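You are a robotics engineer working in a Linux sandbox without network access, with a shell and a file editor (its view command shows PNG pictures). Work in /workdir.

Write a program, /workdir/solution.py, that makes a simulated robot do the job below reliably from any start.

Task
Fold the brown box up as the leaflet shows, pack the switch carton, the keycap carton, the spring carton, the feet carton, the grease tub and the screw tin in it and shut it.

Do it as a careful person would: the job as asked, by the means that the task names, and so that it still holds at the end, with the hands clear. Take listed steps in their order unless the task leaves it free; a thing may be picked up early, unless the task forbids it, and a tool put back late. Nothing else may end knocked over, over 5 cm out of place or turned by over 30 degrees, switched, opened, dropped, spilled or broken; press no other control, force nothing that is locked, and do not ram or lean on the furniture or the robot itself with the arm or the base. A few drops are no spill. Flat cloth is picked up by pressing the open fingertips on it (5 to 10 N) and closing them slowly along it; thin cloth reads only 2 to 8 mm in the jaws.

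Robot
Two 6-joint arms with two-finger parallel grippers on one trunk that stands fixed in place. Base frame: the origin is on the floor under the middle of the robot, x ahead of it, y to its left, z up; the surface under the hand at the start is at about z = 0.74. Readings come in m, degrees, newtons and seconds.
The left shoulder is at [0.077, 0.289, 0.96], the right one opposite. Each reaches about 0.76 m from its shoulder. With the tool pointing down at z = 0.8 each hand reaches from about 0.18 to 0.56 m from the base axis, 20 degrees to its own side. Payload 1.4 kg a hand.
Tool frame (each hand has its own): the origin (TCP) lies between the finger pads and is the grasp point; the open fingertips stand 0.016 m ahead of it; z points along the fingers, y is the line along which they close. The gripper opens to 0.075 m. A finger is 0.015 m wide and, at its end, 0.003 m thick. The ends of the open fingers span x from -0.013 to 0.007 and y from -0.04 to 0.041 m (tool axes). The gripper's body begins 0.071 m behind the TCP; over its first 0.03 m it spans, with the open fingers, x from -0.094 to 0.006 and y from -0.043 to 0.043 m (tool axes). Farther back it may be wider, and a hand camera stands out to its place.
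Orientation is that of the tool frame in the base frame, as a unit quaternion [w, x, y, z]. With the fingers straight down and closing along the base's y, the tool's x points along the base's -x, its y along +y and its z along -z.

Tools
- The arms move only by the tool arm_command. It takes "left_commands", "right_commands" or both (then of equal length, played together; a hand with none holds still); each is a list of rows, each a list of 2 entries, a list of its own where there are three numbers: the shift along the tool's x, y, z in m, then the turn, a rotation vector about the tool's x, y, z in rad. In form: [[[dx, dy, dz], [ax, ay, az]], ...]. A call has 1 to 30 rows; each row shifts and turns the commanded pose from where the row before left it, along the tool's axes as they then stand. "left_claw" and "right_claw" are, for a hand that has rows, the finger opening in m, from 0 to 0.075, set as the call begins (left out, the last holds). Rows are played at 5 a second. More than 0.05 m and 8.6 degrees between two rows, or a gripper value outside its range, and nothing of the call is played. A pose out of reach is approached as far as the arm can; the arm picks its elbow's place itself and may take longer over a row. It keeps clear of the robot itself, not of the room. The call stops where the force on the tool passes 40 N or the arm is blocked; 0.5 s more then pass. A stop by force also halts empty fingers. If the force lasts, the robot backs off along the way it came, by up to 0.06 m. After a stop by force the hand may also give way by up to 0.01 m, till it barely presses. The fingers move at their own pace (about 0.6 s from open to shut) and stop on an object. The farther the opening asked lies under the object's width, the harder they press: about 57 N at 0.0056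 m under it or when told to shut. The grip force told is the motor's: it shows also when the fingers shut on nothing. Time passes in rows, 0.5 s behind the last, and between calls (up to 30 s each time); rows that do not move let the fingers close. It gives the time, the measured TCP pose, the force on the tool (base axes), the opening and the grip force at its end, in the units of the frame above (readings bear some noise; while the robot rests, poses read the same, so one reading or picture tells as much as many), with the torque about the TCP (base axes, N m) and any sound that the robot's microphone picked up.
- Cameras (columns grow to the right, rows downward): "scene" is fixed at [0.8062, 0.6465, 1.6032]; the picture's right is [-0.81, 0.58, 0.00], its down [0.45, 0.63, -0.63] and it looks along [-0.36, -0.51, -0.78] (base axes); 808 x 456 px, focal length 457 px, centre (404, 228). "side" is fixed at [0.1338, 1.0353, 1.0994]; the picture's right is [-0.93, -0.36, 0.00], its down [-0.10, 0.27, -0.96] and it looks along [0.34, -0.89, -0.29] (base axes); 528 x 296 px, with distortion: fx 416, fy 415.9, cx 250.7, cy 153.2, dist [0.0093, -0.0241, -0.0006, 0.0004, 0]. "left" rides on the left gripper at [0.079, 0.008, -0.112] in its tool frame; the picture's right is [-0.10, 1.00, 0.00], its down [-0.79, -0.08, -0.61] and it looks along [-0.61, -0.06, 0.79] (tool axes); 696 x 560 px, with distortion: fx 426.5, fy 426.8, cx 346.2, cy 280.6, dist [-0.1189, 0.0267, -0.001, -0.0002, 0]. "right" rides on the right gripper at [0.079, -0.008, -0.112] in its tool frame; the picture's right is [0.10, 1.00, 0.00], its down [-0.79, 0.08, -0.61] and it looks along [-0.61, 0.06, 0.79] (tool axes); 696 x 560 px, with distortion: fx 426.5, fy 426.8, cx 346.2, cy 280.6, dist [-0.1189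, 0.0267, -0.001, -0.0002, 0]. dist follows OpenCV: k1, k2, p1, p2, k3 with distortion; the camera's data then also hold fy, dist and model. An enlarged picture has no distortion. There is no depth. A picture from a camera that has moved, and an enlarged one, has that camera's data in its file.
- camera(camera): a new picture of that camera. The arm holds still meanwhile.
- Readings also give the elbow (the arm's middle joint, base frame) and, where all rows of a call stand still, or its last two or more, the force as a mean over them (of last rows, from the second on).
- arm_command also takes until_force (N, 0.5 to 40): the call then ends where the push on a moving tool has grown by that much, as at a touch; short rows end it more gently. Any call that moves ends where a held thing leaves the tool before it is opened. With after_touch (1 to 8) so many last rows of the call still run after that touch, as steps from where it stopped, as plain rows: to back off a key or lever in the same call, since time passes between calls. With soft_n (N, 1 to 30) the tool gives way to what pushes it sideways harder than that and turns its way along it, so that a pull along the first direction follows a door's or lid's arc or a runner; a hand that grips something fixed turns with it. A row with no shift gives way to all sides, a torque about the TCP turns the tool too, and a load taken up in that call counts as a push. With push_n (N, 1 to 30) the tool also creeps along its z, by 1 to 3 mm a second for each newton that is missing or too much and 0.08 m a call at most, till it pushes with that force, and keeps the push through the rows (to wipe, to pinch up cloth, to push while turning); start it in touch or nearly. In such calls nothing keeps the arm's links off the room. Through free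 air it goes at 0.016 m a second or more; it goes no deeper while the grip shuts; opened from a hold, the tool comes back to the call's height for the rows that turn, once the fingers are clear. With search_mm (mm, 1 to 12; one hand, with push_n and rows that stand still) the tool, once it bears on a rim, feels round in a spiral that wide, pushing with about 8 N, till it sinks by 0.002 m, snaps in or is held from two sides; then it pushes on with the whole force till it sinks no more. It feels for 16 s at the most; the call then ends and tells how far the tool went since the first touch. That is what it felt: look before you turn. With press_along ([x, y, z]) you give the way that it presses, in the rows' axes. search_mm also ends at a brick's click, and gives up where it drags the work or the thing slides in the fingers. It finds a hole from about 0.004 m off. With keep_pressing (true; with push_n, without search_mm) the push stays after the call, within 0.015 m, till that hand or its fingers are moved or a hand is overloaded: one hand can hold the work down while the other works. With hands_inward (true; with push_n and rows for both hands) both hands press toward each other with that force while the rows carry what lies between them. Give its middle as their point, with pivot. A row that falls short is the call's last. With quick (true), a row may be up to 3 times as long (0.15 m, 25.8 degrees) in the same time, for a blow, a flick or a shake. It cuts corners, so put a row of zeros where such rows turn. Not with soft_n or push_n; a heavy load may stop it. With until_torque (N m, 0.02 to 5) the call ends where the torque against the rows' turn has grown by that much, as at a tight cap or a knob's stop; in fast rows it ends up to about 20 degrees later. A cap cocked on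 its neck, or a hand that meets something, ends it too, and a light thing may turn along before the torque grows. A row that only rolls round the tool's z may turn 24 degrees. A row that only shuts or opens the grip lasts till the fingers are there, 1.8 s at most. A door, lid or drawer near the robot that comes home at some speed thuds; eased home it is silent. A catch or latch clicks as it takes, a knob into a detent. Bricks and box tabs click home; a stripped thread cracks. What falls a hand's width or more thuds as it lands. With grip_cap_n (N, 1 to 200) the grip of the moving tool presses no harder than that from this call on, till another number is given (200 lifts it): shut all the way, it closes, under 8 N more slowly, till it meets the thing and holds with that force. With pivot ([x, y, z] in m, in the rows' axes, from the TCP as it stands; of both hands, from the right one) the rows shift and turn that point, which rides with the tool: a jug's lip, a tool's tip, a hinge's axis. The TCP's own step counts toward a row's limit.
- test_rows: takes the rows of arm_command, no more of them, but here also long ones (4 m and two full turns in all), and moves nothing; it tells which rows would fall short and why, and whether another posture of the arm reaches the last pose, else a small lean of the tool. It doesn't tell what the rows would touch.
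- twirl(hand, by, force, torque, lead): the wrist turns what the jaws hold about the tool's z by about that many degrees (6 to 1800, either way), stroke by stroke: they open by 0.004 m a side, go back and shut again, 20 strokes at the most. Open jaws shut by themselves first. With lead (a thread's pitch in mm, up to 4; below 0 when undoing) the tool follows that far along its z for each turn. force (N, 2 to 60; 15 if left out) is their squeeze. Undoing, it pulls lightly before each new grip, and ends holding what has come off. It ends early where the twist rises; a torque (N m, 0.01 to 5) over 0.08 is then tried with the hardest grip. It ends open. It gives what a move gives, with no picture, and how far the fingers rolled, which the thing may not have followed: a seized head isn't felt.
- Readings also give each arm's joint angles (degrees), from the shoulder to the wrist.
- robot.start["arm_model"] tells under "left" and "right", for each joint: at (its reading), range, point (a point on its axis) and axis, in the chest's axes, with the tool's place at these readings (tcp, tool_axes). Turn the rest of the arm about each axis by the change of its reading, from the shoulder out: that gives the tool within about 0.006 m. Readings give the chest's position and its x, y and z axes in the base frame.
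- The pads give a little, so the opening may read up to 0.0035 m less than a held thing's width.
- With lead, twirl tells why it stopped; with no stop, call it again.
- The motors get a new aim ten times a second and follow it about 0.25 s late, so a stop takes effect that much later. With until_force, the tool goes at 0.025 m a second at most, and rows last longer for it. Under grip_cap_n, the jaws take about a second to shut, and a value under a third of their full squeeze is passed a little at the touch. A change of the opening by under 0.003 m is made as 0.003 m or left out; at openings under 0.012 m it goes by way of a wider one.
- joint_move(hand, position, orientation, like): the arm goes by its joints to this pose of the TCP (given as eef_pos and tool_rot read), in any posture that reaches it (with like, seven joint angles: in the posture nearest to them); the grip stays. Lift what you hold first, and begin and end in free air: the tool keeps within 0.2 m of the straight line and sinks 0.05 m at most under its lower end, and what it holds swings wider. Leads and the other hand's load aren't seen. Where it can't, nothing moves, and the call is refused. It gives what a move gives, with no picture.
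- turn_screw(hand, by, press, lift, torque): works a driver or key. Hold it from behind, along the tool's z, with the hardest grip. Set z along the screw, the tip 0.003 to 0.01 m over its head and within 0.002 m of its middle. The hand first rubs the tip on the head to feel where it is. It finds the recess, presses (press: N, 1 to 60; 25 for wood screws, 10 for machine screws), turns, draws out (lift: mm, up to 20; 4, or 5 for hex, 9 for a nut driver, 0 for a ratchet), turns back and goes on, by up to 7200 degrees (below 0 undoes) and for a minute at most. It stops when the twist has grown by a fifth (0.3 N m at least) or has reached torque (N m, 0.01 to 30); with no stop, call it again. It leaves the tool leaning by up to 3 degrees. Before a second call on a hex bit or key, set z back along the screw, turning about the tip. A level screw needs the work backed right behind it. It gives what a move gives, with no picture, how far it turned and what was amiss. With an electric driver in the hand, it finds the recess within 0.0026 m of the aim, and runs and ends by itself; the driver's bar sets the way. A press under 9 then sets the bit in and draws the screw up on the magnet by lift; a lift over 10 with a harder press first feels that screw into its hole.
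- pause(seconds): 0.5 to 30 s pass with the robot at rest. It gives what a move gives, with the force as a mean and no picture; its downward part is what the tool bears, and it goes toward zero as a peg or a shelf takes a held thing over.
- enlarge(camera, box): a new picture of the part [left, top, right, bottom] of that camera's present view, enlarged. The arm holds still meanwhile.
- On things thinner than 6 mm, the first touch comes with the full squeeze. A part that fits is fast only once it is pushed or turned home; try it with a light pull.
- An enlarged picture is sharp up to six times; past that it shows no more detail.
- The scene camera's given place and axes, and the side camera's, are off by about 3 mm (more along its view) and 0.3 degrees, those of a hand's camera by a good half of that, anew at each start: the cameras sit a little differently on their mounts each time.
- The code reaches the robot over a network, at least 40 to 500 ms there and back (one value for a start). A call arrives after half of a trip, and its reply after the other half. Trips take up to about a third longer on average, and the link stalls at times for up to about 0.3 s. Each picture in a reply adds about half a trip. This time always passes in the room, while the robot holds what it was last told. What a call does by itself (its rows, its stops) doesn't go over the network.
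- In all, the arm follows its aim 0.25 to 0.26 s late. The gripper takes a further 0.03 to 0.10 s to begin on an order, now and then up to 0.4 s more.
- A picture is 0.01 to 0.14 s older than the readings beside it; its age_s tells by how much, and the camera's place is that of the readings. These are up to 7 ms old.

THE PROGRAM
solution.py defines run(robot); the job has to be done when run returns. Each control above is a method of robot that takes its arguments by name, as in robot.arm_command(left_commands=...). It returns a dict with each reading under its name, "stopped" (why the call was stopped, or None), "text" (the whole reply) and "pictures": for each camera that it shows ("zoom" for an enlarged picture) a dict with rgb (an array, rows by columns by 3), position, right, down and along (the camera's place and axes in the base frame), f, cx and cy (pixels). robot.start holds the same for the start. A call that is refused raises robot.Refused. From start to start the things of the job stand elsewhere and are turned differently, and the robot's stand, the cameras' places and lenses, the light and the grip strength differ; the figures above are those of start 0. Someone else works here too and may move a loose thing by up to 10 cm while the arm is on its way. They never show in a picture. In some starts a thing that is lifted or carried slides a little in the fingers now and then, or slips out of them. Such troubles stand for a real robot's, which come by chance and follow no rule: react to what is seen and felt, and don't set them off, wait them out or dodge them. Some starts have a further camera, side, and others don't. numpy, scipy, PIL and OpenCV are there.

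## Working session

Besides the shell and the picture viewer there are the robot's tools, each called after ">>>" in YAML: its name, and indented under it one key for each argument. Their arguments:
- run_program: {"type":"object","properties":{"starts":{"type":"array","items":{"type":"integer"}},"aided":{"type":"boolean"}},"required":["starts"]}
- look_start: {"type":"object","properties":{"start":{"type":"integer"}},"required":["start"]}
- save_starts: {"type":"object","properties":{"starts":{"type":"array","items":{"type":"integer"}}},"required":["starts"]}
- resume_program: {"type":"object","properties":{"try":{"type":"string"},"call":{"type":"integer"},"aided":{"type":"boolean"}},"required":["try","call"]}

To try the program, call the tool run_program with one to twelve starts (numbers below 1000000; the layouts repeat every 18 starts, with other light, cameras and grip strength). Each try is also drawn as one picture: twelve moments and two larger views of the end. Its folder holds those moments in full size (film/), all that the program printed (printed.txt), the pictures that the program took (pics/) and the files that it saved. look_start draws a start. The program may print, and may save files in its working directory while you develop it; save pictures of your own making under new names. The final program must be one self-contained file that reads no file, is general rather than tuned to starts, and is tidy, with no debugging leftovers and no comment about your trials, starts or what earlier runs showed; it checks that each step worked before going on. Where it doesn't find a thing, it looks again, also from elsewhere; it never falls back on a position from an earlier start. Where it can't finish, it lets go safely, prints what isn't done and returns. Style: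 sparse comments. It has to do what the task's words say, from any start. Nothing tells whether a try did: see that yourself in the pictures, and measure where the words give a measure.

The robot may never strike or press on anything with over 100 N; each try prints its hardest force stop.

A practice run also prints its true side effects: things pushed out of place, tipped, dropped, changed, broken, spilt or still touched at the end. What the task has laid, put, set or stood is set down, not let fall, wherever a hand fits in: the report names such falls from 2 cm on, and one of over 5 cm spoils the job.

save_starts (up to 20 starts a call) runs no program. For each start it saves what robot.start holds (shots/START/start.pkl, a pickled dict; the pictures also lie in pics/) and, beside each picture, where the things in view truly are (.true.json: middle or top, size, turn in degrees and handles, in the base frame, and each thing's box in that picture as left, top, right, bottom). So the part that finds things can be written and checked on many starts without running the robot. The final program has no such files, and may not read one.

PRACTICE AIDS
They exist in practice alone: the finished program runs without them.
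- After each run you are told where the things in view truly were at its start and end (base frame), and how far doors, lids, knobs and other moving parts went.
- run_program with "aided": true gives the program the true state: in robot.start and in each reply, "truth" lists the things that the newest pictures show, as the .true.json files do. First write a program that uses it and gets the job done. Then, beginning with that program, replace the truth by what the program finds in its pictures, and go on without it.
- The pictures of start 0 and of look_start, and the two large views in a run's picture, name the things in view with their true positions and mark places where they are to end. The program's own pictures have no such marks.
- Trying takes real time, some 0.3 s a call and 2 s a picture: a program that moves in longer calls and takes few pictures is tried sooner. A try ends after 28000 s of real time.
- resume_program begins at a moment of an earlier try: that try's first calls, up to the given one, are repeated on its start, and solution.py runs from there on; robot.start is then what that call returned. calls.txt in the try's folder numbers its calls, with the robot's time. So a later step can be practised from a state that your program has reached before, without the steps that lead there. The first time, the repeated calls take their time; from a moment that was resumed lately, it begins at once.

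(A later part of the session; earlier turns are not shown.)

```bash
cd /workdir; sed -n 22,327p pack.py
```

```text
class Job(Folder):
    def note(self, thing):
        own = thing.at(inv(self.box.frame) @ thing.T)
        self.forget(thing.name)
        if inside(own):
            self.packed[thing.name] = own
        else:
            self.loose[thing.name] = thing

    def forget(self, name):
        self.loose.pop(name, None)
        self.packed.pop(name, None)

    def known(self):
        return {name: thing.at(self.box.frame @ thing.T) for name, thing in self.packed.items()} | self.loose

    def stocktake(self):
        """Looks, from one place after another, for the things whose place isn't known."""
        arm, views = self.right, []
        places = [((400, -130, 945), 4, 0), ((380, 30, 930), 10, 45), ((460, -170, 920), 15, 20), None,
                  ((330, -280, 950), 0, -20), ((300, -60, 950), 0, 30), ((480, -30, 930), 25, 35), ((400, 70, 900), 25, 55)]
        for place in places:
            missing = [name for name in SIZES if name not in self.known()]
            if not missing:
                return
            if place is None:
                self.rest(arm, False, GROUND[20:170:10, 110:330:10].reshape(-1, 3))
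                view = self.rig.picture("scene", np.array([0.46, -0.02, TABLE]), 0.5)
            else:
                T = at(place[0], leaning(place[1], place[2], place[2] + 90))
                if arm.room(arm.joints(T)) < 3 or self.gap(arm, arm.joints(T), OPEN) < 0.01:
                    continue
                self.travel(arm, T, OPEN)
                view = self.rig.picture("right")
            views.append(view)
            for name in missing:
                found = find_things(view, name, others=self.known().values())
                if name == ROUND[0] and ROUND[1] in missing:
                    found = sorted(found[:2], key=lambda thing: shine(view, thing))
                    if len(found) < 2 or place in places[:3] and shine(view, found[1]) - shine(view, found[0]) < 0.03:
                        found = []
                elif name == ROUND[1] and ROUND[0] not in self.known():
                    found = []
                if found:
                    self.note(found[0])
            keep(self, view)
        for name in ROUND:
            if name not in self.known():
                self.find_fallen(name, views)

    def find_fallen(self, name, views):
        """Notes a round thing whose label doesn't show, if two of the views agree on its place."""
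        found = [thing for view in views for thing in find_things(view, name, None, BARE, self.known().values())]
        agreeing = [[other.score for other in found if np.linalg.norm(other.middle - thing.middle) < 0.025] for thing in found]
        best = max(zip(found, agreeing), key=lambda pair: sum(pair[1]) + pair[0].score, default=(None, []))
        log('fallen', name, [(t.middle.round(3).tolist(), round(t.score, 2), bool(t.tilted)) for t in found])
        if len(best[1]) > 1:
            self.handled.add(name)
            self.note(best[0])

    def spot(self, name, near):
        """Finds a thing anew with the hand's camera, near where it was."""
        view = self.rig.picture("right")
        self.forget(name)
        others = self.known().values() if name in ROUND else ()
        found = find_things(view, name, near, others=others)
        if not found and name in ROUND and name in self.handled:
            found = find_things(view, name, near, BARE, others)
        if found:
            self.note(min(found, key=lambda thing: np.linalg.norm(thing.middle - near)))
        keep(self, view, name)
        return bool(found)

    def berth(self, thing, turn, lean, within=200):
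        """A place in the box's frame for a thing held that way, within so many mm of its own berth."""
        arm, options, points = self.right, [], next(thing.edges()) * [1, 1, 0]
        for spot in itertools.product(range(-62, 63, 6), range(-36, 57, 6)):
            off = {name: math.dist(spot, middle) for name, middle in BERTHS.items()}
            for yaw in range(0, 360, 30 if thing.round else 90) if off[thing.name] < within else ():
                own = thing.at(pose([*np.divide(spot, 1000), (CARD + thing.size[2]) / 2], rot(EZ, yaw - turn)))
                room = min([0.02] + [other.gap(apply(own.T, points)) for other in self.packed.values()])
                if inside(own, 0.006) and room > 0.005:
                    placed = own.at(self.box.frame @ own.T)
                    options.append((1.5 * min(off[thing.name], 25 + min(off.values())) + 1200 * (0.02 - room), arm, own,
                                    [(gripping(placed, turn, lean, lift), thing.width(turn) + 0.008, self.box) for lift in (0, 0.035, 0.08)]))
        return self.choose(options, ("table", "base", thing.name), f"a place for the {thing.name}")[1]

    def grip_for(self, thing):
        """How to take a thing so that it can also be set into the box: turn, lean, opening."""
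        arm = self.right
        for within, lean, axis in itertools.product((11, 19, 200), (15, 25, 30, 5, 35, 42), (0,) if thing.round else (0, 90)):
            width = thing.size[1 - axis // 90]
            options = [(300 * (0.024 - more) + 5 * np.linalg.norm(rotvec(arm.goal[:3, :3].T @ gripping(thing, turn, lean)[:3, :3])),
                        arm, (turn, lean, width + more), [(gripping(thing, turn, lean, lift), width + more, self.box) for lift in (0, 0.07)])
                       for turn in range(axis, 360, 15 if thing.round else 180) for more in (0.024, 0.012)]
            try:
                way = self.choose(options, ("table", "board", "base", thing.name), f"the {thing.name}")[1]
                self.berth(thing, *way[:2], within)
                return way
            except NoWay:
                continue
        raise NoWay(f"no hand gets at the {thing.name}")

    def take(self, name):
        """Lifts a thing by its sides; gives where it stood and how it is held, or None if it isn't where it was."""
        rig, arm = self.rig, self.right
        arm.contact, arm.fix = TIP, np.eye(4)
        for _ in range(4):
            thing = self.loose[name]
            turn, lean, opening = self.grip_for(thing)
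            self.travel(arm, gripping(thing, turn, lean, 0.07), opening)
            if not self.spot(name, thing.middle) or name in self.packed or self.loose[name].tilted:
                return None
            seen = self.loose[name]
            turn += min((0,) if seen.round else (0, 180), key=lambda by: -np.trace(gripping(seen, turn + by, lean)[:3, :3].T @ arm.goal[:3, :3]))
            if np.linalg.norm(seen.middle - thing.middle) < 0.012 and (seen.size == thing.size).all() and \
                    np.linalg.norm(rotvec(gripping(seen, turn, lean)[:3, :3].T @ arm.goal[:3, :3])) < 0.25:
                break
        else:
            raise Trouble(f"the {name} isn't seen clearly")
        self.forget(name)
        rig.move(arm, gripping(seen, turn, lean, 0.03), step=0.015)
        rig.settle(arm, 0.0015)
        rig.move(arm, gripping(seen, turn, lean), step=0.008)
        if arm.miss[2] > 0.002:
            rig.move(arm, shifted(arm.goal, -min(arm.miss[2], 0.008) * EZ), step=0.004)
        rig.grip(arm, 0.0, 7, grip_cap_n=20)
        state(self, arm)
        on_edge = name in ROUND and name in self.handled and abs(arm.opening - min(seen.size)) < 0.004
        if abs(arm.opening - seen.width(turn)) > 0.006 and not on_edge:
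            raise Trouble(f"the {name} was missed")
        self.handled.add(name)
        arm.load = apply(inv(gripping(seen, turn, lean)) @ seen.T, block(*np.outer(seen.size, (-0.5, 0, 0.5))))
        rig.move(arm, gripping(seen, turn, lean, 0.012), gripping(seen, turn, lean, 0.06), step=0.01)
        return seen, turn, lean

    def set_down(self, thing, turn, lean):
        rig, arm = self.rig, self.right
        self.travel(arm, gripping(thing, turn, lean, 0.08))
        if arm.opening < 0.012:
            arm.load = arm.load[:0]
            raise Trouble(f"the {thing.name} has slipped out of the fingers")
        rig.move(arm, gripping(thing, turn, lean, 0.03), step=0.015)
        rig.settle(arm, 0.0015, 2)
        rig.move(arm, gripping(thing, turn, lean, 0.008), gripping(thing, turn, lean, -0.002), step=0.005)
        state(self, arm)
        rig.grip(arm, min(arm.opening + 0.009, OPEN), 3)
        arm.load = arm.load[:0]
        rig.move(arm, gripping(thing, turn, lean, 0.025), step=0.008)
        rig.move(arm, gripping(thing, turn, lean, 0.08), step=0.015)
        rig.grip(arm, OPEN)
        self.spot(thing.name, thing.middle)

    def stow(self, thing, turn, lean):
        """Sets a lifted thing down in the box or, failing that, back where it stood."""
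        arm = self.right

        def berth():
            own = self.berth(thing, turn, lean)
            self.travel(arm, gripping(own.at(self.box.frame @ own.T), turn, lean, 0.08))
            before = self.box
            self.look(arm)
            own = self.berth(thing, turn, lean) if apart(before, self.box) > 0.01 else own
            return own.at(self.box.frame @ own.T)

        for attempt in range(4):
            try:
                return self.set_down(berth() if attempt < 2 else thing, turn, lean)
            except Trouble as trouble:
                log('TROUBLE stow', trouble)
                if attempt == 3 or not len(arm.load):
                    raise
                print(f"Trouble setting the {thing.name} down: {trouble}.")

    def rake(self, name):
        """Presses the shut fingers on a thing that can't be taken as it lies and draws it into the open; a tilted one falls flat."""
        rig, arm, thing = self.rig, self.right, self.loose[name]
        others = [other for other in self.known().values() if other is not thing]
        points = apply(thing.T, np.r_[next(thing.edges()), next(thing.edges()) * [1, 1, -1]])

        def tool(R, by):
            return at(1000 * (thing.middle + EZ * (np.abs(thing.T[2, :3]) @ thing.size / 2) + by), R)

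        def room(shift):
            return min([0.015, card_gap(self.box, points + shift, NAMES[1:]), thing.middle[0] + shift[0] - EDGE - 0.025]
                       + [other.gap(points + shift) + 0.005 for other in others])

        options = []
        for way in RING[::3]:
            shift = way * (0.045 if thing.tilted else 0.025)
            cost = -1500 * (room(shift / 2) + room(shift)) - 25 * abs(way @ thing.T[:3, 2])
            for lean, toward, turn in itertools.product((0, 15, 30), (0, 40, 80), range(0, 360, 45)):
                R = leaning(lean, toward, turn)
                keys = [(tool(R, 0.06 * EZ), OPEN, self.box)] + [(tool(R, u * shift), 0, self.box) for u in (0, 1)]
                options.append((cost + 0.1 * lean + 3 * np.linalg.norm(rotvec(arm.goal[:3, :3].T @ R)), arm, (R, shift), keys))
        R, shift = self.choose(options, ("table", "board", "base", name), f"the top of the {name}")[1]
        arm.contact, arm.fix = TIP, np.eye(4)
        self.travel(arm, tool(R, 0.06 * EZ), OPEN)
        if not self.spot(name, thing.middle) or name in self.packed or np.linalg.norm(self.loose[name].middle - thing.middle) > 0.025:
            return
        thing = self.loose.pop(name)
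        rig.grip(arm, 0.0, 4, grip_cap_n=200)
        rig.move(arm, tool(R, 0.02 * EZ), step=0.012)
        rig.settle(arm, 0.0015)
        while arm.miss[2] < 0.006 and apply(arm.goal, TIP)[2] > thing.middle[2] - 0.004:
            rig.move(arm, shifted(arm.goal, -0.004 * EZ))
        state(self, arm); snap(self, 'rake', 1000 * apply(inv(self.box.frame), thing.middle), 0.2); log('rake', shift, thing.tilted)
        rig.move(arm, shifted(arm.goal, shift), step=0.006)
        state(self, arm); snap(self, 'raked', 1000 * apply(inv(self.box.frame), thing.middle), 0.2)
        rig.move(arm, tool(R, shift + 0.06 * EZ), step=0.012)
        self.look()

    def pack(self, name):
        self.unhand()
        for _ in range(5):
            self.bring("packing", 0.025)
            self.stocktake()
            self.stock = BOARD + 0.002
            if name in self.packed:
                return
            if name not in self.loose:
                raise Trouble(f"the {name} is nowhere to be seen")
            own = self.loose[name].at(inv(self.box.frame) @ self.loose[name].T)
            boxed = (np.abs(own.middle[:2]) < (0.1, 0.07)).all()
            if boxed and self.attempt > 3:
                self.forget(name)
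                self.packed[name] = own
                return
            try:
                held = self.rake(name) if own.tilted else self.take(name)
            except NoWay:
                if own.tilted or not boxed and self.attempt < 2:
                    raise
                held = self.rake(name)
            if held:
                self.stow(*held)
        raise Trouble(f"the {name} doesn't get into the box")

    def lay_down(self, arm):
        """Lowers what a hand carries till it meets whatever lies below."""
        if arm.adrift:
            self.rig.swing(arm, arm.now)
        while arm.miss[2] < 0.004 and apply(arm.goal, arm.load)[:, 2].min() > TABLE:
            self.rig.move(arm, shifted(arm.goal, -0.005 * EZ))

    def let_go(self):
        """Opens both hands and takes them out of the way; the one that holds the box down lowers it and goes last."""
        rig = self.rig
        if list(self.holds) == [self.right] and "front" not in self.locked:
            # An inner wall that springs back would clamp the fingers, and the box would rise with them.
            with contextlib.suppress(Trouble):
                self.weigh(self.left, [("lid", x, 160) for x in (0, -50, 50)], 9)
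        if len(self.right.load):
            with contextlib.suppress(Trouble):
                self.lay_down(self.right)
        last = self.weight or next(iter(self.holds), self.left)
        arms = (self.other(last), last)
        self.box = self.box.but({name: 90 for name in NAMES[1:] if self.box[name] > 110})
        for arm in arms:
            if arm is last and arm in self.holds and abs(self.box["roll"]) > 5 and not arm.adrift:
                with contextlib.suppress(Trouble):
                    self.steer([arm], self.box.but(z=0, roll=0, pitch=0), degrees=2)
            self.holds.pop(arm, None)
            arm.load = arm.load[:0]
            with contextlib.suppress(Trouble):
                rig.press(arm, 0 * EZ, 4)
                rig.grip(arm, min(arm.opening + 0.02, OPEN), grip_cap_n=200)
            with contextlib.suppress(Trouble):
                if arm.adrift:
                    rig.swing(arm, arm.now)
                if self.gap(arm, arm.q, arm.claw) < 0.025 or arm.now[2, 3] < TABLE + 0.06:
                    self.withdraw(arm)
        self.box, self.weight = self.box.but(z=0, roll=0, pitch=0), None
        for arm in arms + arms[:1]:
            with contextlib.suppress(Trouble):
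                self.rest(arm)

    def work(self):
        ears, lid = [name for name in NAMES if name.endswith("ear")], ["back", "lid", "tuck"]
        steps = [("finding the blank", self.survey, []), ("raising the sides", self.sides, ["near", "far"]),
                 ("folding the ears in", self.ears, ears), ("making the front wall", self.wall, ["near", "front", "rim", "inner"]),
                 ("raising the lid", self.back, lid), ("folding the wings", self.wings, lid + ["near wing", "far wing"]),
                 ("folding the tuck", self.tuck, lid)]
        steps += [(f"packing the {name}", functools.partial(self.pack, name), []) for name in SIZES]
        steps += [("shutting the box", self.shut, lid)]
        for i, (what, step, creases) in enumerate(steps):
            if i < self.first: continue  # dev
            for self.attempt in range(6):
                try:
                    if self.attempt and i:
                        spreads = {name: 4 if name in ("rim", "inner", "lid") else LOST for name in creases if name not in self.locked}
                        self.look(*[self.left, self.right] * bool(spreads or self.attempt > 2), afar=True, **spreads)
                    step()
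                    break
                except Exception as trouble:
                    print(f"Trouble {what}: {trouble}.")
                    if not isinstance(trouble, Trouble): log(__import__('traceback').format_exc()[-900:])  # dev
                    log('TROUBLE', what, trouble); snap(self, 'trouble', size=0.5); state(self, self.left); state(self, self.right)
                    if STRICT: raise  # dev
                    self.let_go()
            else:
                print("Not done: " + ", ".join(step[0] for step in steps[i:]) + ".")
                return
            self.first = i + 1; save(self, str(i))  # dev
            if i == self.last: return  # dev
        print("The box is folded, packed and shut.")
```

```bash
cd /workdir; cat act.py | sed -n 1,324p
```

```text
# ---------------------------------------------------------------- the arms

STIFFNESS = np.array([80.0, 80, 80, 10, 10, 10])
OPEN = 0.075
TIP = np.array([0.0, 0.0, 0.0155])


def surface(solids, step=0.009):
    points = []
    for corners in solids:
        for a, b, c in corners[ConvexHull(corners).simplices]:
            n = math.ceil(max(map(np.linalg.norm, (a - b, b - c, c - a))) / step)
            points += [a + (i * (b - a) + j * (c - a)) / n for i in range(n + 1) for j in range(n + 1 - i)]
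    points = np.array(points)
    return points[np.unique(np.round(points / step), axis=0, return_index=True)[1]]


CAMERA = block((-0.02, 0.105), (-0.02, 0.02), (-0.14, -0.105))
BODY = surface(hand_solids(0)[:2] + [CAMERA], 0.012)
FINGER = surface(hand_solids(0)[5:], 0.006)
BONE = 0.038
PLATFORM = np.array([0.163, 0.0, 0.865])
SHORTFALL = r"short by ([\d.]+) m and ([\d.]+) degrees"
PARTING = r"row (\d+) \((\w+) hand\): the held thing left"


class Trouble(Exception):
    """A step did not work."""


class NoWay(Trouble):
    """No hand gets at something."""


def between(A, B, u):
    turn = Rot.from_rotvec(u * rotvec(A[:3, :3].T @ B[:3, :3])).as_matrix()
    return pose(A[:3, 3] + u * (B[:3, 3] - A[:3, 3]), A[:3, :3] @ turn)


def line(A, B, step=0.03, degrees=7.0):
    """Poses from A (left out) to B, one a row."""
    angle = math.degrees(np.linalg.norm(rotvec(A[:3, :3].T @ B[:3, :3])))
    n = max(1, math.ceil(np.linalg.norm(B[:3, 3] - A[:3, 3]) / step), math.ceil(angle / degrees))
    return [between(A, B, (i + 1) / n) for i in range(n)]


def shifted(T, by):
    return pose(T[:3, 3] + by, T[:3, :3])


def spine(joints):
    return np.concatenate([np.linspace(a, b, n, endpoint=False) for a, b, n in zip(joints, joints[1:], (2, 10, 2, 10, 3, 2))] + [joints[-1:]])


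class Arm:
    """One arm: what it reads, what it was told, and how its true pose differs from both."""

    def __init__(self, name, start):
        self.name = name
        self.chain = Chain(start["arm_model"][name], pose(start["chest position"], np.array(start["chest axes"]).T))
        self.zero = np.zeros(6)
        self.fix = np.eye(4)
        self.claw = OPEN
        self.adrift = False
        self.load = np.zeros((0, 3))
        self.update(start)
        self.mount = inv(self.chain.forward(self.q)) @ View(start["pictures"][name]).told
        self.restart()

    def update(self, reply):
        told = pose(reply[self.name + "_eef_pos"], from_quat(reply[self.name + "_tool_rot"]))
        self.q = self.chain.solve(told, np.radians(reply[self.name + "_joint angles"])[[0, 1, 3, 4, 5, 6]])
        self.opening = reply[self.name + "_opening"]
        self.force = np.array(reply[self.name + "_contact_force"])

    def restart(self, q=None):
        self.want = (self.q if q is None else q).copy()
        self.lead = np.zeros(6)
        self.push, self.contact = np.zeros(3), TIP
        self.told = self.chain.forward(self.want)

    def true(self, q):
        return self.fix @ self.chain.forward(q + self.zero)

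    @property
    def now(self):
        return self.true(self.q)

    @property
    def goal(self):
        return self.true(self.want)

    @property
    def miss(self):
        """Where the touching point is, seen from its goal."""
        return apply(self.now, self.contact) - apply(self.goal, self.contact)

    def joints(self, T):
        return self.chain.guess(inv(self.fix) @ T) - self.zero

    def room(self, q):
        """Degrees left to the nearest joint limit."""
        low, high = self.chain.limits.T
        return math.degrees(min((q - low).min(), (high - q).min(), (q[2] + self.zero[2] - 0.5) / 2))

    def plan(self, path):
        """The joints for each pose of a path, which may also hold joints."""
        out = []
        for T in path:
            if T.ndim == 1:
                out.append(T)
                continue
            q = self.joints(T)
            if self.room(q) < 0.5:
                raise Trouble(f"the {self.name} hand can't reach {np.round(T[:3, 3], 3)}")
            out.append(self.chain.solve(inv(self.fix) @ T, q + self.zero) - self.zero)
        return out

    def lag(self):
        """How far each joint trails its aim; the shoulder's friction grows with the reach."""
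        wrist = apply(self.chain.links(self.want)[3], self.chain.points[3])
        reach = np.linalg.norm((wrist - self.chain.points[0])[:2])
        return np.radians([0.22, np.interp(reach, [0.22, 0.48], [0.35, 1.05]), 0.5, 0.4, 0.38, 0.42])

    def aim(self):
        """The pose to command: the wanted joints, led by their lag and bent by the wanted push."""
        T, J = self.chain.jacobian(self.want + self.zero)
        torque = J.T @ np.r_[self.push, np.cross(T[:3, :3] @ self.contact, self.push)]
        T = self.chain.forward(np.clip(self.want + self.lead + torque / STIFFNESS, *(self.chain.limits + [0.01, -0.01]).T))
        clear = apply(T, BODY) - PLATFORM
        return shifted(T, -EX * min(0, 0.003 + clear[clear[:, 2] < 0, 0].min(initial=0)))

    def give(self, way):
        """How far the touching point gives for each newton along a way."""
        T, J = self.chain.jacobian(self.want + self.zero)
        J = J[:3] + np.cross(J[3:].T, T[:3, :3] @ self.contact).T
        return J / STIFFNESS @ J.T @ way

    def missing(self, way):
        """The push along a way that would make up for how far the touching point trails its goal."""
        return -way @ self.miss / (way @ self.give(way))

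    def bow(self):
        """How far the aim lies from the wanted pose."""
        return np.linalg.norm(self.aim()[:3, 3] - self.chain.forward(self.want)[:3, 3])

    def advance(self, q, push):
        lag = self.lag()
        self.lead = np.clip(self.lead + 2 * (q - self.want), -lag, lag)
        self.want, self.push = q, np.array(push, float)
        return self.aim()

    def bones(self, q):
        """The arm's middle line, from its foot to the wrist's motor."""
        chain, links = self.chain, self.chain.links(q + self.zero)
        points = (0, chain.points[0]), (1, chain.points[1]), (2, chain.points[2]), (2, chain.knee), (3, chain.points[3]), \
            (5, apply(chain.tool, chain.wrist)), (3, chain.motor)
        return apply(self.fix, [apply(links[j], point) for j, point in points])

    def solids(self, q):
        ball, joints = block(*[(-0.04, 0.04)] * 3), self.bones(q)
        return [apply(self.true(q), part) for part in hand_solids(self.opening, 0.006) + [CAMERA]] + [
            np.r_[a + ball, b + ball] for a, b in zip(joints[:-1], joints[1:])]

    def cloud(self, q, opening):
        """Points on the fingers and their load, points on the rest of the hand, and points along the arm's bones."""
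        T, joints = self.true(q), self.bones(q)
        fingers = np.r_[FINGER + EY * opening / 2, (FINGER + EY * opening / 2) * [1, -1, 1], self.load]
        return apply(T, fingers), apply(T, BODY), spine(joints)

    def hull(self, poses=None):
        """What the arm takes up now, or at all these poses."""
        postures = [self.q] if poses is None else map(self.joints, poses)
        fingers, body, bones = map(np.concatenate, zip(*[self.cloud(q, self.claw) for q in postures]))
        return [(cKDTree(np.r_[fingers[::4], body]), 0.0), (cKDTree(bones), BONE)]


class Rig:
    """Moves both arms by true poses and takes pictures."""

    def __init__(self, robot):
        self.robot = robot
        self.arms = {name: Arm(name, robot.start) for name in OTHER}
        self.left, self.right = self.arms["left"], self.arms["right"]
        self.fixed = {name: View(picture) for name, picture in robot.start["pictures"].items() if name not in OTHER}
        self.reply, self.clicks = None, 0

    def call(self, control, **arguments):
        try:
            reply = getattr(self.robot, control)(**arguments)
        except self.robot.Refused as refusal:
            for arm in self.arms.values():
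                arm.restart()
                arm.adrift = True
            raise Trouble(f"a call was refused: {refusal}") from refusal
        if "left_eef_pos" in reply:
            self.reply = reply
            self.clicks += sum(line.count("click") for line in reply["text"].splitlines() if line.startswith("heard"))
            for arm in self.arms.values():
                arm.update(reply)
        return reply

    def send(self, aims, claws, **options):
        """Plays commanded poses, a list for each moving arm."""
        for arm, claw in claws.items():
            arm.claw = claw
        arguments = {arm.name + "_claw": float(claw) for arm, claw in claws.items()}
        aims = list(zip(*[[(arm, T) for T in poses] for arm, poses in aims.items()]))
        while aims:
            rows, reached = {arm: [] for arm, _ in aims[0]}, []
            while aims and len(reached) < 30:
                n = max(len(line(arm.told, T, 0.048, 8.3)) for arm, T in aims[0])
                reached.append([(arm, between(arm.told, T, 1 / n)) for arm, T in aims[0]])
                for arm, T in reached[-1]:
                    d, arm.told = inv(arm.told) @ T, T
                    rows[arm].append([d[:3, 3].tolist(), rotvec(d[:3, :3]).tolist()])
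                del aims[:n == 1]
            reply = self.call("arm_command", **{arm.name + "_commands": rows[arm] for arm in rows}, **arguments, **options)
            arguments = {}
            short = [max(float(m) / 0.012, float(degrees) / 6) for m, degrees in re.findall(SHORTFALL, reply["text"])]
            parted = re.search(PARTING, reply["stopped"] or "")
            # Open jaws that only lean on the card may lose touch with it for a moment.
            harmless = parted and self.arms[parted[2]].claw > 0
            if parted and not harmless:
                self.arms[parted[2]].load = np.zeros((0, 3))
            for arm in rows:
                arm.adrift |= bool(reply["stopped"] or short)
                if harmless:
                    arm.told = arm.chain.forward(arm.q)
                elif reply["stopped"] or max(short, default=0) > 1:
                    arm.restart()
            if harmless:
                aims = reached[min(int(parted[1]), len(reached)) - 1:] + aims
            elif reply["stopped"] or max(short, default=0) > 1:
                raise Trouble(f"a move was stopped: {reply['stopped'] or 'out of reach'}")

    def play(self, paths, claws=None, pushes=None, **options):
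        """Follows a list of true poses with each arm in paths, a pose a row.

        pushes gives an arm's force on the work: one to ramp to, or one for each row."""
        claws, pushes = claws or {}, pushes or {}
        plans = {arm: arm.plan(path) for arm, path in paths.items()}
        plans.update({arm: [arm.want] for arm in list(claws) + list(pushes) if arm not in plans})
        n = max(map(len, plans.values()))
        for arm, plan in plans.items():
            push = np.array(pushes.get(arm, arm.push), float)
            push = list(np.linspace(arm.push, push, len(plan) + 1)[1:] if push.ndim == 1 else push)
            plans[arm] = list(zip(plan + plan[-1:] * (n - len(plan)), push + push[-1:] * (n - len(push))))
        aims = {arm: [] for arm in plans}
        for i in range(n):
            for arm, plan in plans.items():
                aims[arm].append(arm.advance(*plan[i]))
            # A long call whose aim lies far beyond the touch would count as a blocked arm.
            if i == n - 1 or any(len(aims[arm]) > 1 and arm.bow() > 0.048 for arm in plans):
                self.send(aims, claws, **options)
                aims, claws = {arm: [] for arm in plans}, {}

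    def move(self, arm, *goals, step=0.03, degrees=7.0, claw=None, push=None, **options):
        path = [arm.goal]
        for T in goals:
            path += line(path[-1], T, step, degrees)
        self.play({arm: path[1:]}, {} if claw is None else {arm: claw}, {} if push is None else {arm: push}, **options)

    def press(self, arm, push, rows=2):
        self.play({arm: [arm.goal] * rows}, pushes={arm: push})

    def track(self, arm, T, ways, claw=None, share=0.0):
        """One step against the card's spring; along each of ways (direction, least, most) the push grows by what was missing.

        The other hand pushes back with a share of that."""
        push = sum(way * np.clip(way @ arm.push + 0.6 * arm.missing(way), least, most) for way, least, most in ways)
        other, pushes = self.arms[OTHER[arm.name]], {arm: push}
        if share:
            pushes[other] = np.r_[-share * push[:2], other.push[2]]
        self.play({arm: [T]}, {} if claw is None else {arm: claw}, pushes)

    def grip(self, arm, claw, rows=3, **options):
        self.send({arm: [arm.told] * rows}, {arm: claw}, **options)

    def settle(self, arm, within=0.0008, tries=4):
        """In free air: works off what the joints' friction has left."""
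        for _ in range(tries):
            if np.linalg.norm(arm.miss) < within:
                break
            miss = arm.want - arm.q
            way = np.sign(miss) * (np.abs(miss) > 0.001)
            held = (arm.lead + miss) * way
            arm.lead = np.where(way == 0, arm.lead, way * np.maximum(held, 0.6 * arm.lag()))
            self.send({arm: [arm.aim()] * 2}, {})

    def swing(self, arm, T):
        """By the joints, through free air; also tells the arm its aim afresh."""
        q = arm.plan([T])[0]
        aim = arm.chain.forward(q)
        self.call("joint_move", hand=arm.name, position=aim[:3, 3].tolist(), orientation=to_quat(aim[:3, :3]),
                  like=np.degrees(np.insert(q, 2, 0)).tolist())
        arm.restart(q)
        arm.adrift = False

    def picture(self, name, around=None, size=None):
        """A new view; of a fixed camera enlarged to size (m) round a point, if given."""
        if name in self.arms:
            arm = self.arms[name]
            view = View(self.call("camera", camera=name)["pictures"][name], arm.now @ arm.mount)
            view.q = arm.q
            view.hide([apply(arm.now, part) for part in hand_solids(arm.opening, 0.002)])
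            other = self.arms[OTHER[name]]
            view.hide(other.solids(other.q))
            return view
        whole = self.fixed[name]
        if around is None:
            view = View(self.call("camera", camera=name)["pictures"][name], whole.T)
        else:
            half = 0.5 * size * whole.f[0] / np.linalg.norm(around - whole.T[:3, 3]) * whole.size / whole.size[1]
            half = np.minimum(half, whole.size / 2 - 1)
            middle = np.clip(whole.pixels(around), half, whole.size - half)
            reply = self.call("enlarge", camera=name, box=[int(v) for v in np.r_[middle - half, middle + half]])
            view = View(reply["pictures"]["zoom"])
            view.T = whole.T @ inv(whole.told) @ view.told
        for arm in self.arms.values():
            view.hide(arm.solids(arm.q))
        return view
```

```bash
cd /workdir; grep -n -i -B25 -A25 "blocked" runs/107_start325/log.txt | cut -c1-220 | head -90; ls runs/108_start329/pics | tail -40 | tr '\n' ' '; echo; ls runs/108_start336/pics | tail -40| tr '\n' ' '
```

```text
120-     left tip [-102.8   42.1   35.5] lag [0.4 0.1 1.9] push [-0.  -0.3  1.5] F [-1.1  0.7 -0.1] open 2.0 grip 55.0
121-look 362 0.73/225  err -0.7 -1.2 -0.1 
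122-choose the inner wall right (0, -10, 1) -6.5 of 9
123-look 365 0.66/226 0.61/144 [ 2.6 -0.1  3.3] err -0.9 -1.0 -0.2 
124-     right tip [  2.  -47.4  55.2] lag [2.  0.2 5.9] push [-0. -0. -6.] F [-0.2 -1.4  9. ] open 46.0 grip 0.7
125-[16] 195 | x 0.3925 y 0.1163 yaw 1.7 z 0.741 tilt 0 rim=75 inner=16 front=91 nbe=89 near=87 nfe=98 ffe=98
126-     right tip [  0.4 -47.6  28.3] lag [ 0.4  2.8 -1.9] push [-0.  -0.3 -3. ] F [-1.9 -2.1  2.8] open 37.4 grip 1.2
127-[17] 225 | x 0.3920 y 0.1161 yaw 1.6 z 0.742 tilt 0 inner=64 rim=73 front=88 nbe=89 near=87 nfe=89 ffe=90 far=87
128-     right tip [  0.5 -53.8  21.9] lag [0.5 0.9 1.4] push [-0.  -0.8 -3. ] F [-2.3 -1.6  4. ] open 31.5 grip 1.4
129-     right tip [  2.3 -79.   21.5] lag [ 2.3 -1.   3.5] push [0. 0. 0.] F [0.3 1.4 2. ] open 8.4 grip 49.8
130-CHECKPOINT rolled call 417
131-choose the front wall right (-40, -11) -38.5 of 9
132-     right tip [ -2.8 -62.1  20.7] lag [ 9.2 15.9  8.7] push [ 0.  0. -2.] F [-0.  -1.3  5.4] open 8.8 grip 54.9
133-     right tip [-10.7 -76.7  10.8] lag [ 1.3  1.3 -1.2] push [ 0.  0. -2.] F [1.2 2.7 1.5] open 8.4 grip 55.1
134-[18] in | x 0.3787 y 0.1194 yaw 1.9 z 0.743 tilt 1 front=90 inner=116 rim=64 nfe=90 ffe=90 near=88 far=88 nbe=89
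135-      f 90.3 r 64.4 i 115.5  tab y -75.08 z 1.99 open 8.4 grip 55.1 clicks 0
136-look 424 0.63/314  err -0.7 -0.9 0.1 rim=70/64 inner=110/115
137-choose the top of the front wall left (86, 0, -180, 150) -4.5 of 235
138-look 428 0.61/327 0.66/70 [-0.5  2.1 -0.2] err -1.1 -1.3 0.0 rim=71/64 inner=111/115
139-     left tip [ 80.9 -73.1  53.1] lag [-5.1  2.9 -2.9] push [  0.   0. -22.] F [ 0.2 -0.  23.4] open 0.0 grip 40.6
140-[19] top | x 0.3769 y 0.1175 yaw 1.9 z 0.742 tilt 0 front=90 inner=106 rim=74 ffe=90 nfe=90 far=88 near=88 fbe=88
141-      f 89.8 r 74.3 i 105.9  tab y -74.95 z 0.92 open 9.0 grip 10.4 clicks 0
142-   TEXT 443 heard: click, click
143-[20] let go | x 0.3769 y 0.1176 yaw 1.9 z 0.742 tilt 0 rim=83 ffe=90 nfe=90 inner=96 front=90 far=89 near=89 fbe=88
144-      f 89.5 r 83.3 i 95.8  tab y -73.70 z -0.11 open 33.0 grip 0.0 clicks 2
145:   TEXT 447 stopped in row 2 (left hand): the arm was blocked (hand on something outside); the commanded pose is now the measured one
146:TROUBLE making the front wall a move was stopped: stopped in row 2 (left hand): the arm was blocked (hand on something outside); the commanded pose is now the measured one
147-[21] trouble | x 0.3766 y 0.1171 yaw 1.7 z 0.742 tilt 0 rim=89 ffe=90 nfe=90 inner=90 front=90 far=89 near=89 fbe=88
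148-     left tip [ 81.  -75.7  55.9] lag [0. 0. 0.] push [0. 0. 0.] F [ 0.5 -1.3  1.2] open 0.0 grip 40.7
149-     right tip [-25.4 -80.5  45.6] lag [ 2.4 -0.1 -0.8] push [0. 0. 0.] F [-0.1 -0.1  0. ] open 33.0 grip 0.1
150-choose a place to look from left [[-0.2531 0.8884 0.383 0.27 ]  12.0 of 351
151-choose a place to look from right [[ 0.5732 -0.7392 0.3536 0.3 ] -6.5 of 364
152-look 464 0.62/371 0.53/298 0.62/289 [-0.7  0.6  0.4] err -1.0 -1.1 -0.1 front=73/90 rim=52/89 inner=104/? near=91/?
153-look 465 0.83/85  err -1.7 -1.8 -0.4 rim=82/89
154-CHECKPOINT 3 call 465
155-choose the front panel right ((22, 0, 20, -1), 0, [{'x': 0. -5.5 of 11
156-look 469 0.82/84 0.67/68 [1.6 0.9 0.9] err -0.9 -2.2 -0.2 rim=82/89 inner=98/90
157-     right tip [  5.2 -75.   18.2] lag [ 5.2  3.  -3.8] push [0. 0. 0.] F [-0.7 -1.2 -0.7] open 8.8 grip 55.3
158-     right tip [  4.1 -75.4  18.5] lag [ 4.1  2.6 -0.5] push [-1.  -0.6  1.5] F [-0.  -0.1  0.8] open 8.6 grip 55.3
159-look 483 0.64/114  err 1.1 -2.5 0.2 rim=82/89 inner=98/92
160-look 485 0.77/131  err 0.2 -1.8 -0.4 rim=82/89 inner=98/92 back=-0/? lid=-1/? tuck=0/?
161-choose the tuck panel left ((24, 0, -30, 1), 17, [{'x': n 4.5 of 129
162-look 488 0.63/187 0.63/95 [-0.1  0.1 -0.1] err -0.2 1.3 -0.1 rim=82/89 inner=98/92 tuck=1/1
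163-     left tip [ -1.2 309.6  31.7] lag [-1.2  0.7 -2. ] push [0. 0. 0.] F [-0.1  2.2 -0.3] open 2.0 grip 55.2
164-[22] back up | x 0.3942 y 0.1206 yaw 2.8 z 0.743 tilt 1 inner=92 front=90 rim=89 tuck=6 nfe=90 ffe=90 lid=14 near=89
165-     left tip [  3.4  47.7 232.2] lag [ 3.4 -1.6  5.6] push [ 0.  -0.6  2. ] F [-0.1  1.  -1.1] open 2.0 grip 55.3
166-     right tip [  4.4 -73.8  16.4] lag [ 4.4  4.2 -2.6] push [  0.   0. -10.] F [-0.5 -1.8 11.5] open 8.6 grip 55.3
167-choose a place to look from left [[-0.5417 0.6428 0.5417 0.27 ] -1.4 of 350
168-look 507 0.70/266 0.59/135 [0.2 0.6 1.2] err -0.2 -1.2 -0.3 rim=82/88 inner=98/92 back=33/? lid=32/? tuck=2/2
169-CHECKPOINT 4 call 507
170-     right tip [  6.7 -75.1  17.8] lag [6.7 2.9 0.6] push [-1.7 -0.7  1.5] F [0.7 0.7 2. ] open 8.6 grip 55.1
171-look 516 0.72/144  err 1.1 -0.5 -0.1 rim=82/88 inner=98/92
748_right.json 748_right.png 756_zoom.json 756_zoom.png 758_zoom.json 758_zoom.png 759_left.json 759_left.png 770_zoom.json 770_zoom.png 772_zoom.json 772_zoom.png 773_left.json 773_left.png 784_zoom.json 784_zoom.png 786_left.json 786_left.png 788_right.json 788_right.png 791_zoom.json 791_zoom.png 792_left.json 792_left.png 799_zoom.json 799_zoom.png 801_left.json 801_left.png 803_right.json 803_right.png 811_zoom.json 811_zoom.png 813_left.json 813_left.png 815_right.json 815_right.png 818_zoom.json 818_zoom.png 819_left.json 819_left.png 
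542_left.json 542_left.png 546_right.json 546_right.png 548_zoom.json 548_zoom.png 549_left.json 549_left.png 565_zoom.json 565_zoom.png 567_left.json 567_left.png 571_right.json 571_right.png 573_zoom.json 573_zoom.png 574_left.json 574_left.png 590_zoom.json 590_zoom.png 593_left.json 593_left.png 597_right.json 597_right.png 599_zoom.json 599_zoom.png 600_left.json 600_left.png 615_zoom.json 615_zoom.png 617_left.json 617_left.png 622_right.json 622_right.png 624_zoom.json 624_zoom.png 625_left.json 625_left.png 638_zoom.json 638_zoom.png 
```

```bash
cd /workdir; cat pp.py; ls runs/108_start329/pics | grep png | awk -F_ '$1>=640' | tr '\n' ' '; echo; sed -n 600,767p runs/108_start329/calls.txt | grep -v arm_command | tr '\n' ';'; echo; sed -n 440,535p runs/108_start336/calls.txt | tr '\n' ';' | sed 's/arm_command/a/g'
```

```text
import sys,cv2,numpy as np,glob,os
# pp.py RUN n,n,... -> tmp.png of the program's own pictures
W=int(os.environ.get('W',400));C=int(os.environ.get('C',3))
ims=[]
for n in sys.argv[2].split(','):
    f=sorted(glob.glob(f'runs/{sys.argv[1]}/pics/{int(n):03d}_*.png'))[0]
    im=cv2.imread(f); h,w=im.shape[:2]; s=min(W/w,0.8*W/h)
    im=cv2.resize(im,None,fx=s,fy=s,interpolation=cv2.INTER_AREA)
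    o=np.zeros((int(0.8*W)+1,W+1,3),np.uint8); o[:im.shape[0],:im.shape[1]]=im
    cv2.putText(o,os.path.basename(f),(3,14),0,0.5,(0,255,255)); ims.append(o)
while len(ims)%C: ims.append(ims[0]*0)
cv2.imwrite('tmp.png',np.vstack([np.hstack(ims[i:i+C]) for i in range(0,len(ims),C)]))
644_zoom.png 645_right.png 655_right.png 657_right.png 668_zoom.png 669_right.png 679_right.png 681_right.png 687_zoom.png 688_right.png 698_right.png 700_right.png 710_zoom.png 711_right.png 721_right.png 723_right.png 733_zoom.png 734_right.png 745_right.png 747_zoom.png 748_right.png 756_zoom.png 758_zoom.png 759_left.png 770_zoom.png 772_zoom.png 773_left.png 784_zoom.png 786_left.png 788_right.png 791_zoom.png 792_left.png 799_zoom.png 801_left.png 803_right.png 811_zoom.png 813_left.png 815_right.png 818_zoom.png 819_left.png 
602 1403.3 s camera;604 1408.4 s camera;614 1429.4 s enlarge;615 1430.8 s camera;625 1446.0 s camera;627 1452.7 s camera;633 1469.6 s enlarge;634 1471.3 s camera;644 1486.2 s camera;646 1490.6 s camera;655 1513.4 s enlarge;656 1514.9 s camera;666 1529.9 s camera;668 1534.3 s camera;678 1556.8 s enlarge;679 1558.4 s camera;689 1578.0 s camera;691 1586.5 s enlarge;692 1588.1 s camera;700 1611.2 s enlarge;702 1620.4 s enlarge;703 1622.0 s camera;714 1644.2 s enlarge;716 1652.3 s enlarge;717 1653.9 s camera;727 1674.7 s enlarge;729 1680.0 s camera;731 1688.1 s camera;734 1698.3 s enlarge;735 1698.9 s camera;742 1719.4 s enlarge;744 1724.7 s camera;746 1732.7 s camera;753 1750.6 s enlarge;755 1755.9 s camera;757 1763.9 s camera;760 1774.4 s enlarge;761 1775.0 s camera;
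440 1025.0 s a;441 1026.7 s a;442 1028.4 s a;443 1029.5 s joint_move;444 1031.3 s a;445 1040.1 s a;446 1045.2 s a;447 1050.0 s a;448 1050.4 s enlarge;449 1054.4 s a;450 1054.8 s camera;451 1062.2 s a;452 1062.6 s camera;453 1077.0 s a;454 1077.4 s enlarge;455 1077.9 s camera;456 1079.3 s a;457 1080.6 s a;458 1081.9 s a;459 1083.6 s a;460 1085.3 s a;461 1086.8 s a;462 1088.1 s a;463 1089.6 s a;464 1090.7 s a;465 1091.8 s a;466 1092.9 s a;467 1094.3 s a;468 1096.0 s a;469 1097.7 s a;470 1099.4 s a;471 1099.8 s enlarge;472 1100.4 s camera;473 1106.6 s a;474 1111.2 s a;475 1111.6 s enlarge;476 1112.2 s camera;477 1113.6 s a;478 1114.9 s a;479 1116.6 s a;480 1118.3 s a;481 1119.8 s a;482 1121.5 s a;483 1123.3 s a;484 1124.9 s a;485 1126.6 s a;486 1128.3 s a;487 1130.0 s a;488 1137.3 s a;489 1142.0 s a;490 1142.4 s enlarge;491 1146.6 s a;492 1146.9 s camera;493 1154.8 s a;494 1155.9 s a;495 1157.0 s a;496 1157.3 s camera;497 1172.9 s a;498 1173.3 s enlarge;499 1173.9 s camera;500 1175.3 s a;501 1177.0 s a;502 1178.7 s a;503 1180.2 s a;504 1181.9 s a;505 1183.7 s a;506 1185.2 s a;507 1186.9 s a;508 1188.6 s a;509 1190.2 s a;510 1197.8 s a;511 1198.9 s a;512 1200.0 s a;513 1204.8 s a;514 1205.3 s enlarge;515 1209.4 s a;516 1209.8 s camera;517 1217.6 s a;518 1218.7 s a;519 1219.8 s a;520 1220.2 s camera;521 1234.6 s a;522 1235.0 s enlarge;523 1235.6 s camera;524 1237.0 s a;525 1238.3 s a;526 1240.0 s a;527 1241.7 s a;528 1243.2 s a;529 1244.9 s a;530 1246.7 s a;531 1248.2 s a;532 1249.9 s a;533 1251.6 s a;534 1253.3 s a;535 1261.0 s a;
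```

```bash
cd /workdir; sed -n 115,146p job.py; sed -n 326,411p job.py; grep -n "def locate" -A62 see.py
```

```text
    def choose(self, options, touched, what, avoid=None):
        """The best of options (cost, arm, way, [(pose, opening, box), ...]) that is within reach and clear.

        avoid stands in for the other arm's present hull."""
        ranked = []
        for cost, arm, way, keys in options:
            room = 15.0
            for T, _, _ in keys:
                room = min(room, arm.room(arm.joints(T)))
                if room < 3:
                    break
            else:
                ranked.append((cost - 0.5 * room, len(ranked), arm, way, keys))
        best = (np.inf, None, None)
        hulls = {arm: self.other(arm).hull() if avoid is None else avoid for arm in (self.left, self.right)}
        for cost, _, arm, way, keys in sorted(ranked):
            if cost >= best[0]:
                break
            gap = 0.012
            for T, opening, box in keys:
                gap = min(gap, self.gap(arm, arm.joints(T), opening, box, touched, hulls[arm]))
                if gap < 0.003:
                    break
            else:
                best = min(best, (cost + 1500 * (0.012 - gap), arm, way), key=lambda b: b[0])
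        if best[1] is None:
            if self.make_room():
                return self.choose(options, touched, what, avoid)
            raise NoWay(f"no hand gets at {what}")
        log('choose', what, best[1].name, ' '.join(str(best[2]).split())[:30], round(best[0], 1), 'of', len(ranked))
        return best[1:]

    def overview(self, room=1.7):
        corners = np.concatenate([apply(T, PANELS[name][3]) for name, T in self.box.panels().items()])
        middle = (corners.min(0) + corners.max(0)) / 2
        return self.rig.picture("scene", middle, room * np.linalg.norm(corners - middle, axis=1).max())

    def look(self, *arms, afar=False, **spreads):
        """Finds the box and its creases anew, given how unsure they are; corrects the arms' idea of their poses, too.

        With afar, each of the arms first goes to where its camera shows the whole box."""
        free = {name: 2 for name in NAMES[1:] if self.box[name] and name not in self.locked}
        free.update(dict(x=0.006, y=0.006, yaw=2.0), **dict(z=0.002, roll=1.0) if self.box["roll"] else {})
        free.update(spreads)
        for grasp in self.holds.values():
            free.pop(grasp.name, None)
        place = {key: free[key] for key in PLACE if key in free}
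        sure = [name for name in NAMES if all(free.get(crease, 0) < 8 for crease in lineage(name))]
        views, loose = [self.overview(1.7 + 0.4 * afar)], [None]
        box = locate(views[0], self.box, place, sure)
        for arm in arms:
            if afar:
                self.travel(arm, self.vantage(arm, spreads or ["base"]))
            arm.fix = np.eye(4)
            views.append(self.rig.picture(arm.name))
            loose.append((0.002, 0.5, arm.now[:3, 3]))
            if afar and not box:
                box = locate(views[-1], self.box, place, sure)
        box, starts = box or self.box, [view.T for view in views]
        self.box, report = refit(views, box, free, loose)
        for arm, view, start in zip(arms, views[1:], starts[1:]):
            arm.fix = view.T @ inv(start)
        check(self, views, report, spreads, arms[0] if arms else None)
        if tally(report)[1] > 30 and share(report) < 0.35:
            self.box = box
            raise Trouble("the box doesn't look as expected")
        return report

    def weigh(self, arm, spots, force, avoid=None):
        """Holds the box down by pressing shut fingers on it at one of the spots (panel, x, y in mm), clear of avoid."""
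        def tool(way, lift=0.0):
            (_, x, y), *angles = way
            return self.box.frame @ at((x, y, 1.5 + lift), leaning(*angles))

        touched = [spot[0] for spot in spots] + ["table"]
        if self.weight is arm:
            if self.gap(arm, arm.q, 0, touched=touched, other=avoid) > 0.005:
                return
            self.unweigh()
        away = apply(self.box.frame, np.r_[spots[0][1:], 0] / 1000) - arm.chain.points[0]
        heading = round(math.degrees(math.atan2(away[1], away[0])) - self.box["yaw"])
        ways = itertools.product(spots, (0, 15, 25, 35, 45), heading + np.array([0, -30, 30, -60, 60]), heading + np.arange(-180, 180, 45))
        options = [(2 * spots.index(way[0]) + 0.1 * abs(way[1] - 25), arm, way, [(tool(way, lift), 0, self.box) for lift in (0, 40)])
                   for way in ways]
        way = self.choose(options, touched, "a place to hold the box down", avoid)[1]
        arm.contact = TIP
        self.travel(arm, tool(way, 40), 0.0)
        self.rig.move(arm, tool(way, 8), tool(way), step=0.008)
        self.rig.press(arm, -min(force, 0.05 / np.linalg.norm(arm.give(EZ))) * EZ, 4)
        self.weight = arm

    def unweigh(self):
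        arm, self.weight = self.weight, None
        if arm:
            self.rig.press(arm, 0 * EZ, 4)
            self.rig.move(arm, shifted(arm.goal, 0.04 * EZ), step=0.015)

    def rest(self, arm, inward=True, points=None):
        """Takes an arm out of the way, to where it hides least of the box, or of these points, from the scene camera."""
        if self.weight is arm:
            self.unweigh()
        scene, s = self.rig.fixed["scene"], 1 if arm is self.left else -1
        uv = scene.pixels(edge_points(self.box)[0][CUT] if points is None else points)

        def cost(option):
            scene.hidden[:] = 0
            scene.hide(arm.solids(arm.joints(option[1])))
            return option[0] - scene.shows(uv).mean()

        places = [(0.0, self.home(arm)), (0.02, pose([0.06, s * 0.53, 0.96], leaning(0, 0, 90 + 90 * s))),
                  (0.03, pose([0.31, s * 0.54, 0.96], leaning(0, 0, 90))), (0.2, pose([0.22, s * 0.16, 0.99], leaning(0, 0, 90 - 40 * s)))]
        places = places[:3 + inward]
        places = [place for place in places if self.gap(arm, arm.joints(place[1]), arm.claw) > 0.03] or places
        more, T = min(places, key=cost)
        if arm.adrift or sweep(arm.joints(T) - arm.want) > 0.01:
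            self.travel(arm, T)
        if more > 0.1:
            self.inward.add(arm.name)
465:def locate(view, box, place, sure):
466-    """The box's place by the panels named in sure, sought widely if it isn't where it was; None if it isn't found."""
467-    near, seen = fit([view], box, place, [None], (20, 12, 8, 5, 3, 2), sure)
468-    if share(seen, sure) < 0.55:
469-        far, found = fit([view], seek_box(view, box, 0.11, 45), place, [None], (8, 5, 3, 2), sure)
470-        if share(found, sure) > np.clip(share(seen, sure) + 0.2, 0.4, 0.55) and tally(found, sure)[0] > max(40, 1.2 * tally(seen, sure)[0]):
471-            return far
472-    return near if share(seen, sure) >= 0.4 else None
473-
474-
475-def finger_outline(opening):
476-    """Samples of the fingers' outline as a hand camera sees it: point, direction, outward side."""
477-    points, along, sides = [], [], []
478-    outer = [(-50, 23), (-42, 19.8), (-32, 15.5), (-22, 11.4), (-14, 7.8), (-8, 6.4), (0, 5), (8, 3.6), (14, 2.5)]
479-    inner = [(14, -5.1), (8, -10.4), (0, -17.5), (-8, -23), (-16, -28.7), (-24, -33.5), (-32, -38.6)]
480-    half = opening * 500
481-    for s in (-1, 1):
482-        for line in ([(6.5, s * (half + t), z) for z, t in outer], [(x, s * half, z) for z, x in inner],
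483-                     [(4, s * half, 14.3), (-4.1, s * half, 14.3)], [(6.5, s * (half + 2.2), 14.3), (6.5, s * (half + 0.8), 14.3)]):
484-            line = np.array(line) / 1000
485-            for a, b in zip(line[:-1], line[1:]):
486-                for u in (0.25, 0.75):
487-                    points.append(a + u * (b - a)), along.append(unit(b - a)), sides.append(s)
488-    return np.array(points), np.array(along), np.array(sides)
489-
490-
491-def fit_mount(views, mount, opening):
492-    """The hand camera's true frame in the tool's, from where its pictures show the open fingers."""
493-    points, along, sides = finger_outline(opening)
494-
495-    def camera(x):
496-        return nudge(mount, np.r_[x[:3] * 0.0018, x[3:] * 0.002], mount[:3, 3])
497-
498-    x = np.zeros(6)
499-    for reach in (14, 10, 6, 4, 2, 2):
500-        uv = views[0].pixels(points, camera(x))
501-        tangent = views[0].pixels(points + 0.001 * along, camera(x)) - uv
502-        out = np.c_[-tangent[:, 1], tangent[:, 0]] * (sides / np.linalg.norm(tangent, axis=1))[:, None]
503-        found = [find_steps(view, uv, out, reach, lambda step: -step - 0.06) for view in views]
504-
505-        def misses(x):
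506-            moved = ((views[0].pixels(points, camera(x)) - uv) * out).sum(1)
507-            return np.concatenate([moved - shift for shift, _ in found])
508-
509-        x = robust_step(misses, x, 4 * np.concatenate([weight for _, weight in found]) / len(views), 2 * reach)
510-    return camera(x)
```

```bash
cd /workdir; W=420 python3 pp.py 108_start329 721,723,733,734,745,747,748,756,758,759,770,773; cp tmp.png t329.png; ls runs/108_start336/pics | grep png | awk -F_ '$1>=400 && $1<530' | tr '\n' ' '; sed -n 400,446p runs/108_start336/calls.txt | tr '\n' ';' | sed 's/arm_command/a/g'
```

```text
400_zoom.png 403_zoom.png 404_right.png 462_zoom.png 464_zoom.png 465_left.png 496_zoom.png 498_left.png 500_right.png 502_zoom.png 503_left.png 520_zoom.png 521_left.png 524_zoom.png 525_left.png 400 959.0 s a;401 960.0 s a;402 961.6 s a;403 962.7 s a;404 963.8 s a;405 965.5 s a;406 967.3 s a;407 968.9 s a;408 970.6 s a;409 975.5 s a;410 979.2 s a;411 981.1 s a;412 982.8 s a;413 984.9 s a;414 986.5 s a;415 986.9 s enlarge;416 992.2 s a;417 992.5 s enlarge;418 993.1 s camera;419 994.6 s a;420 995.9 s a;421 997.2 s a;422 998.9 s a;423 1000.2 s a;424 1001.5 s a;425 1002.8 s a;426 1004.1 s a;427 1005.6 s a;428 1007.5 s a;429 1008.8 s a;430 1010.2 s a;431 1011.2 s a;432 1013.0 s a;433 1014.6 s a;434 1016.4 s a;435 1017.7 s a;436 1019.0 s a;437 1019.9 s a;438 1021.6 s a;439 1023.3 s a;440 1025.0 s a;441 1026.7 s a;442 1028.4 s a;443 1029.5 s joint_move;444 1031.3 s a;445 1040.1 s a;446 1045.2 s a;
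```

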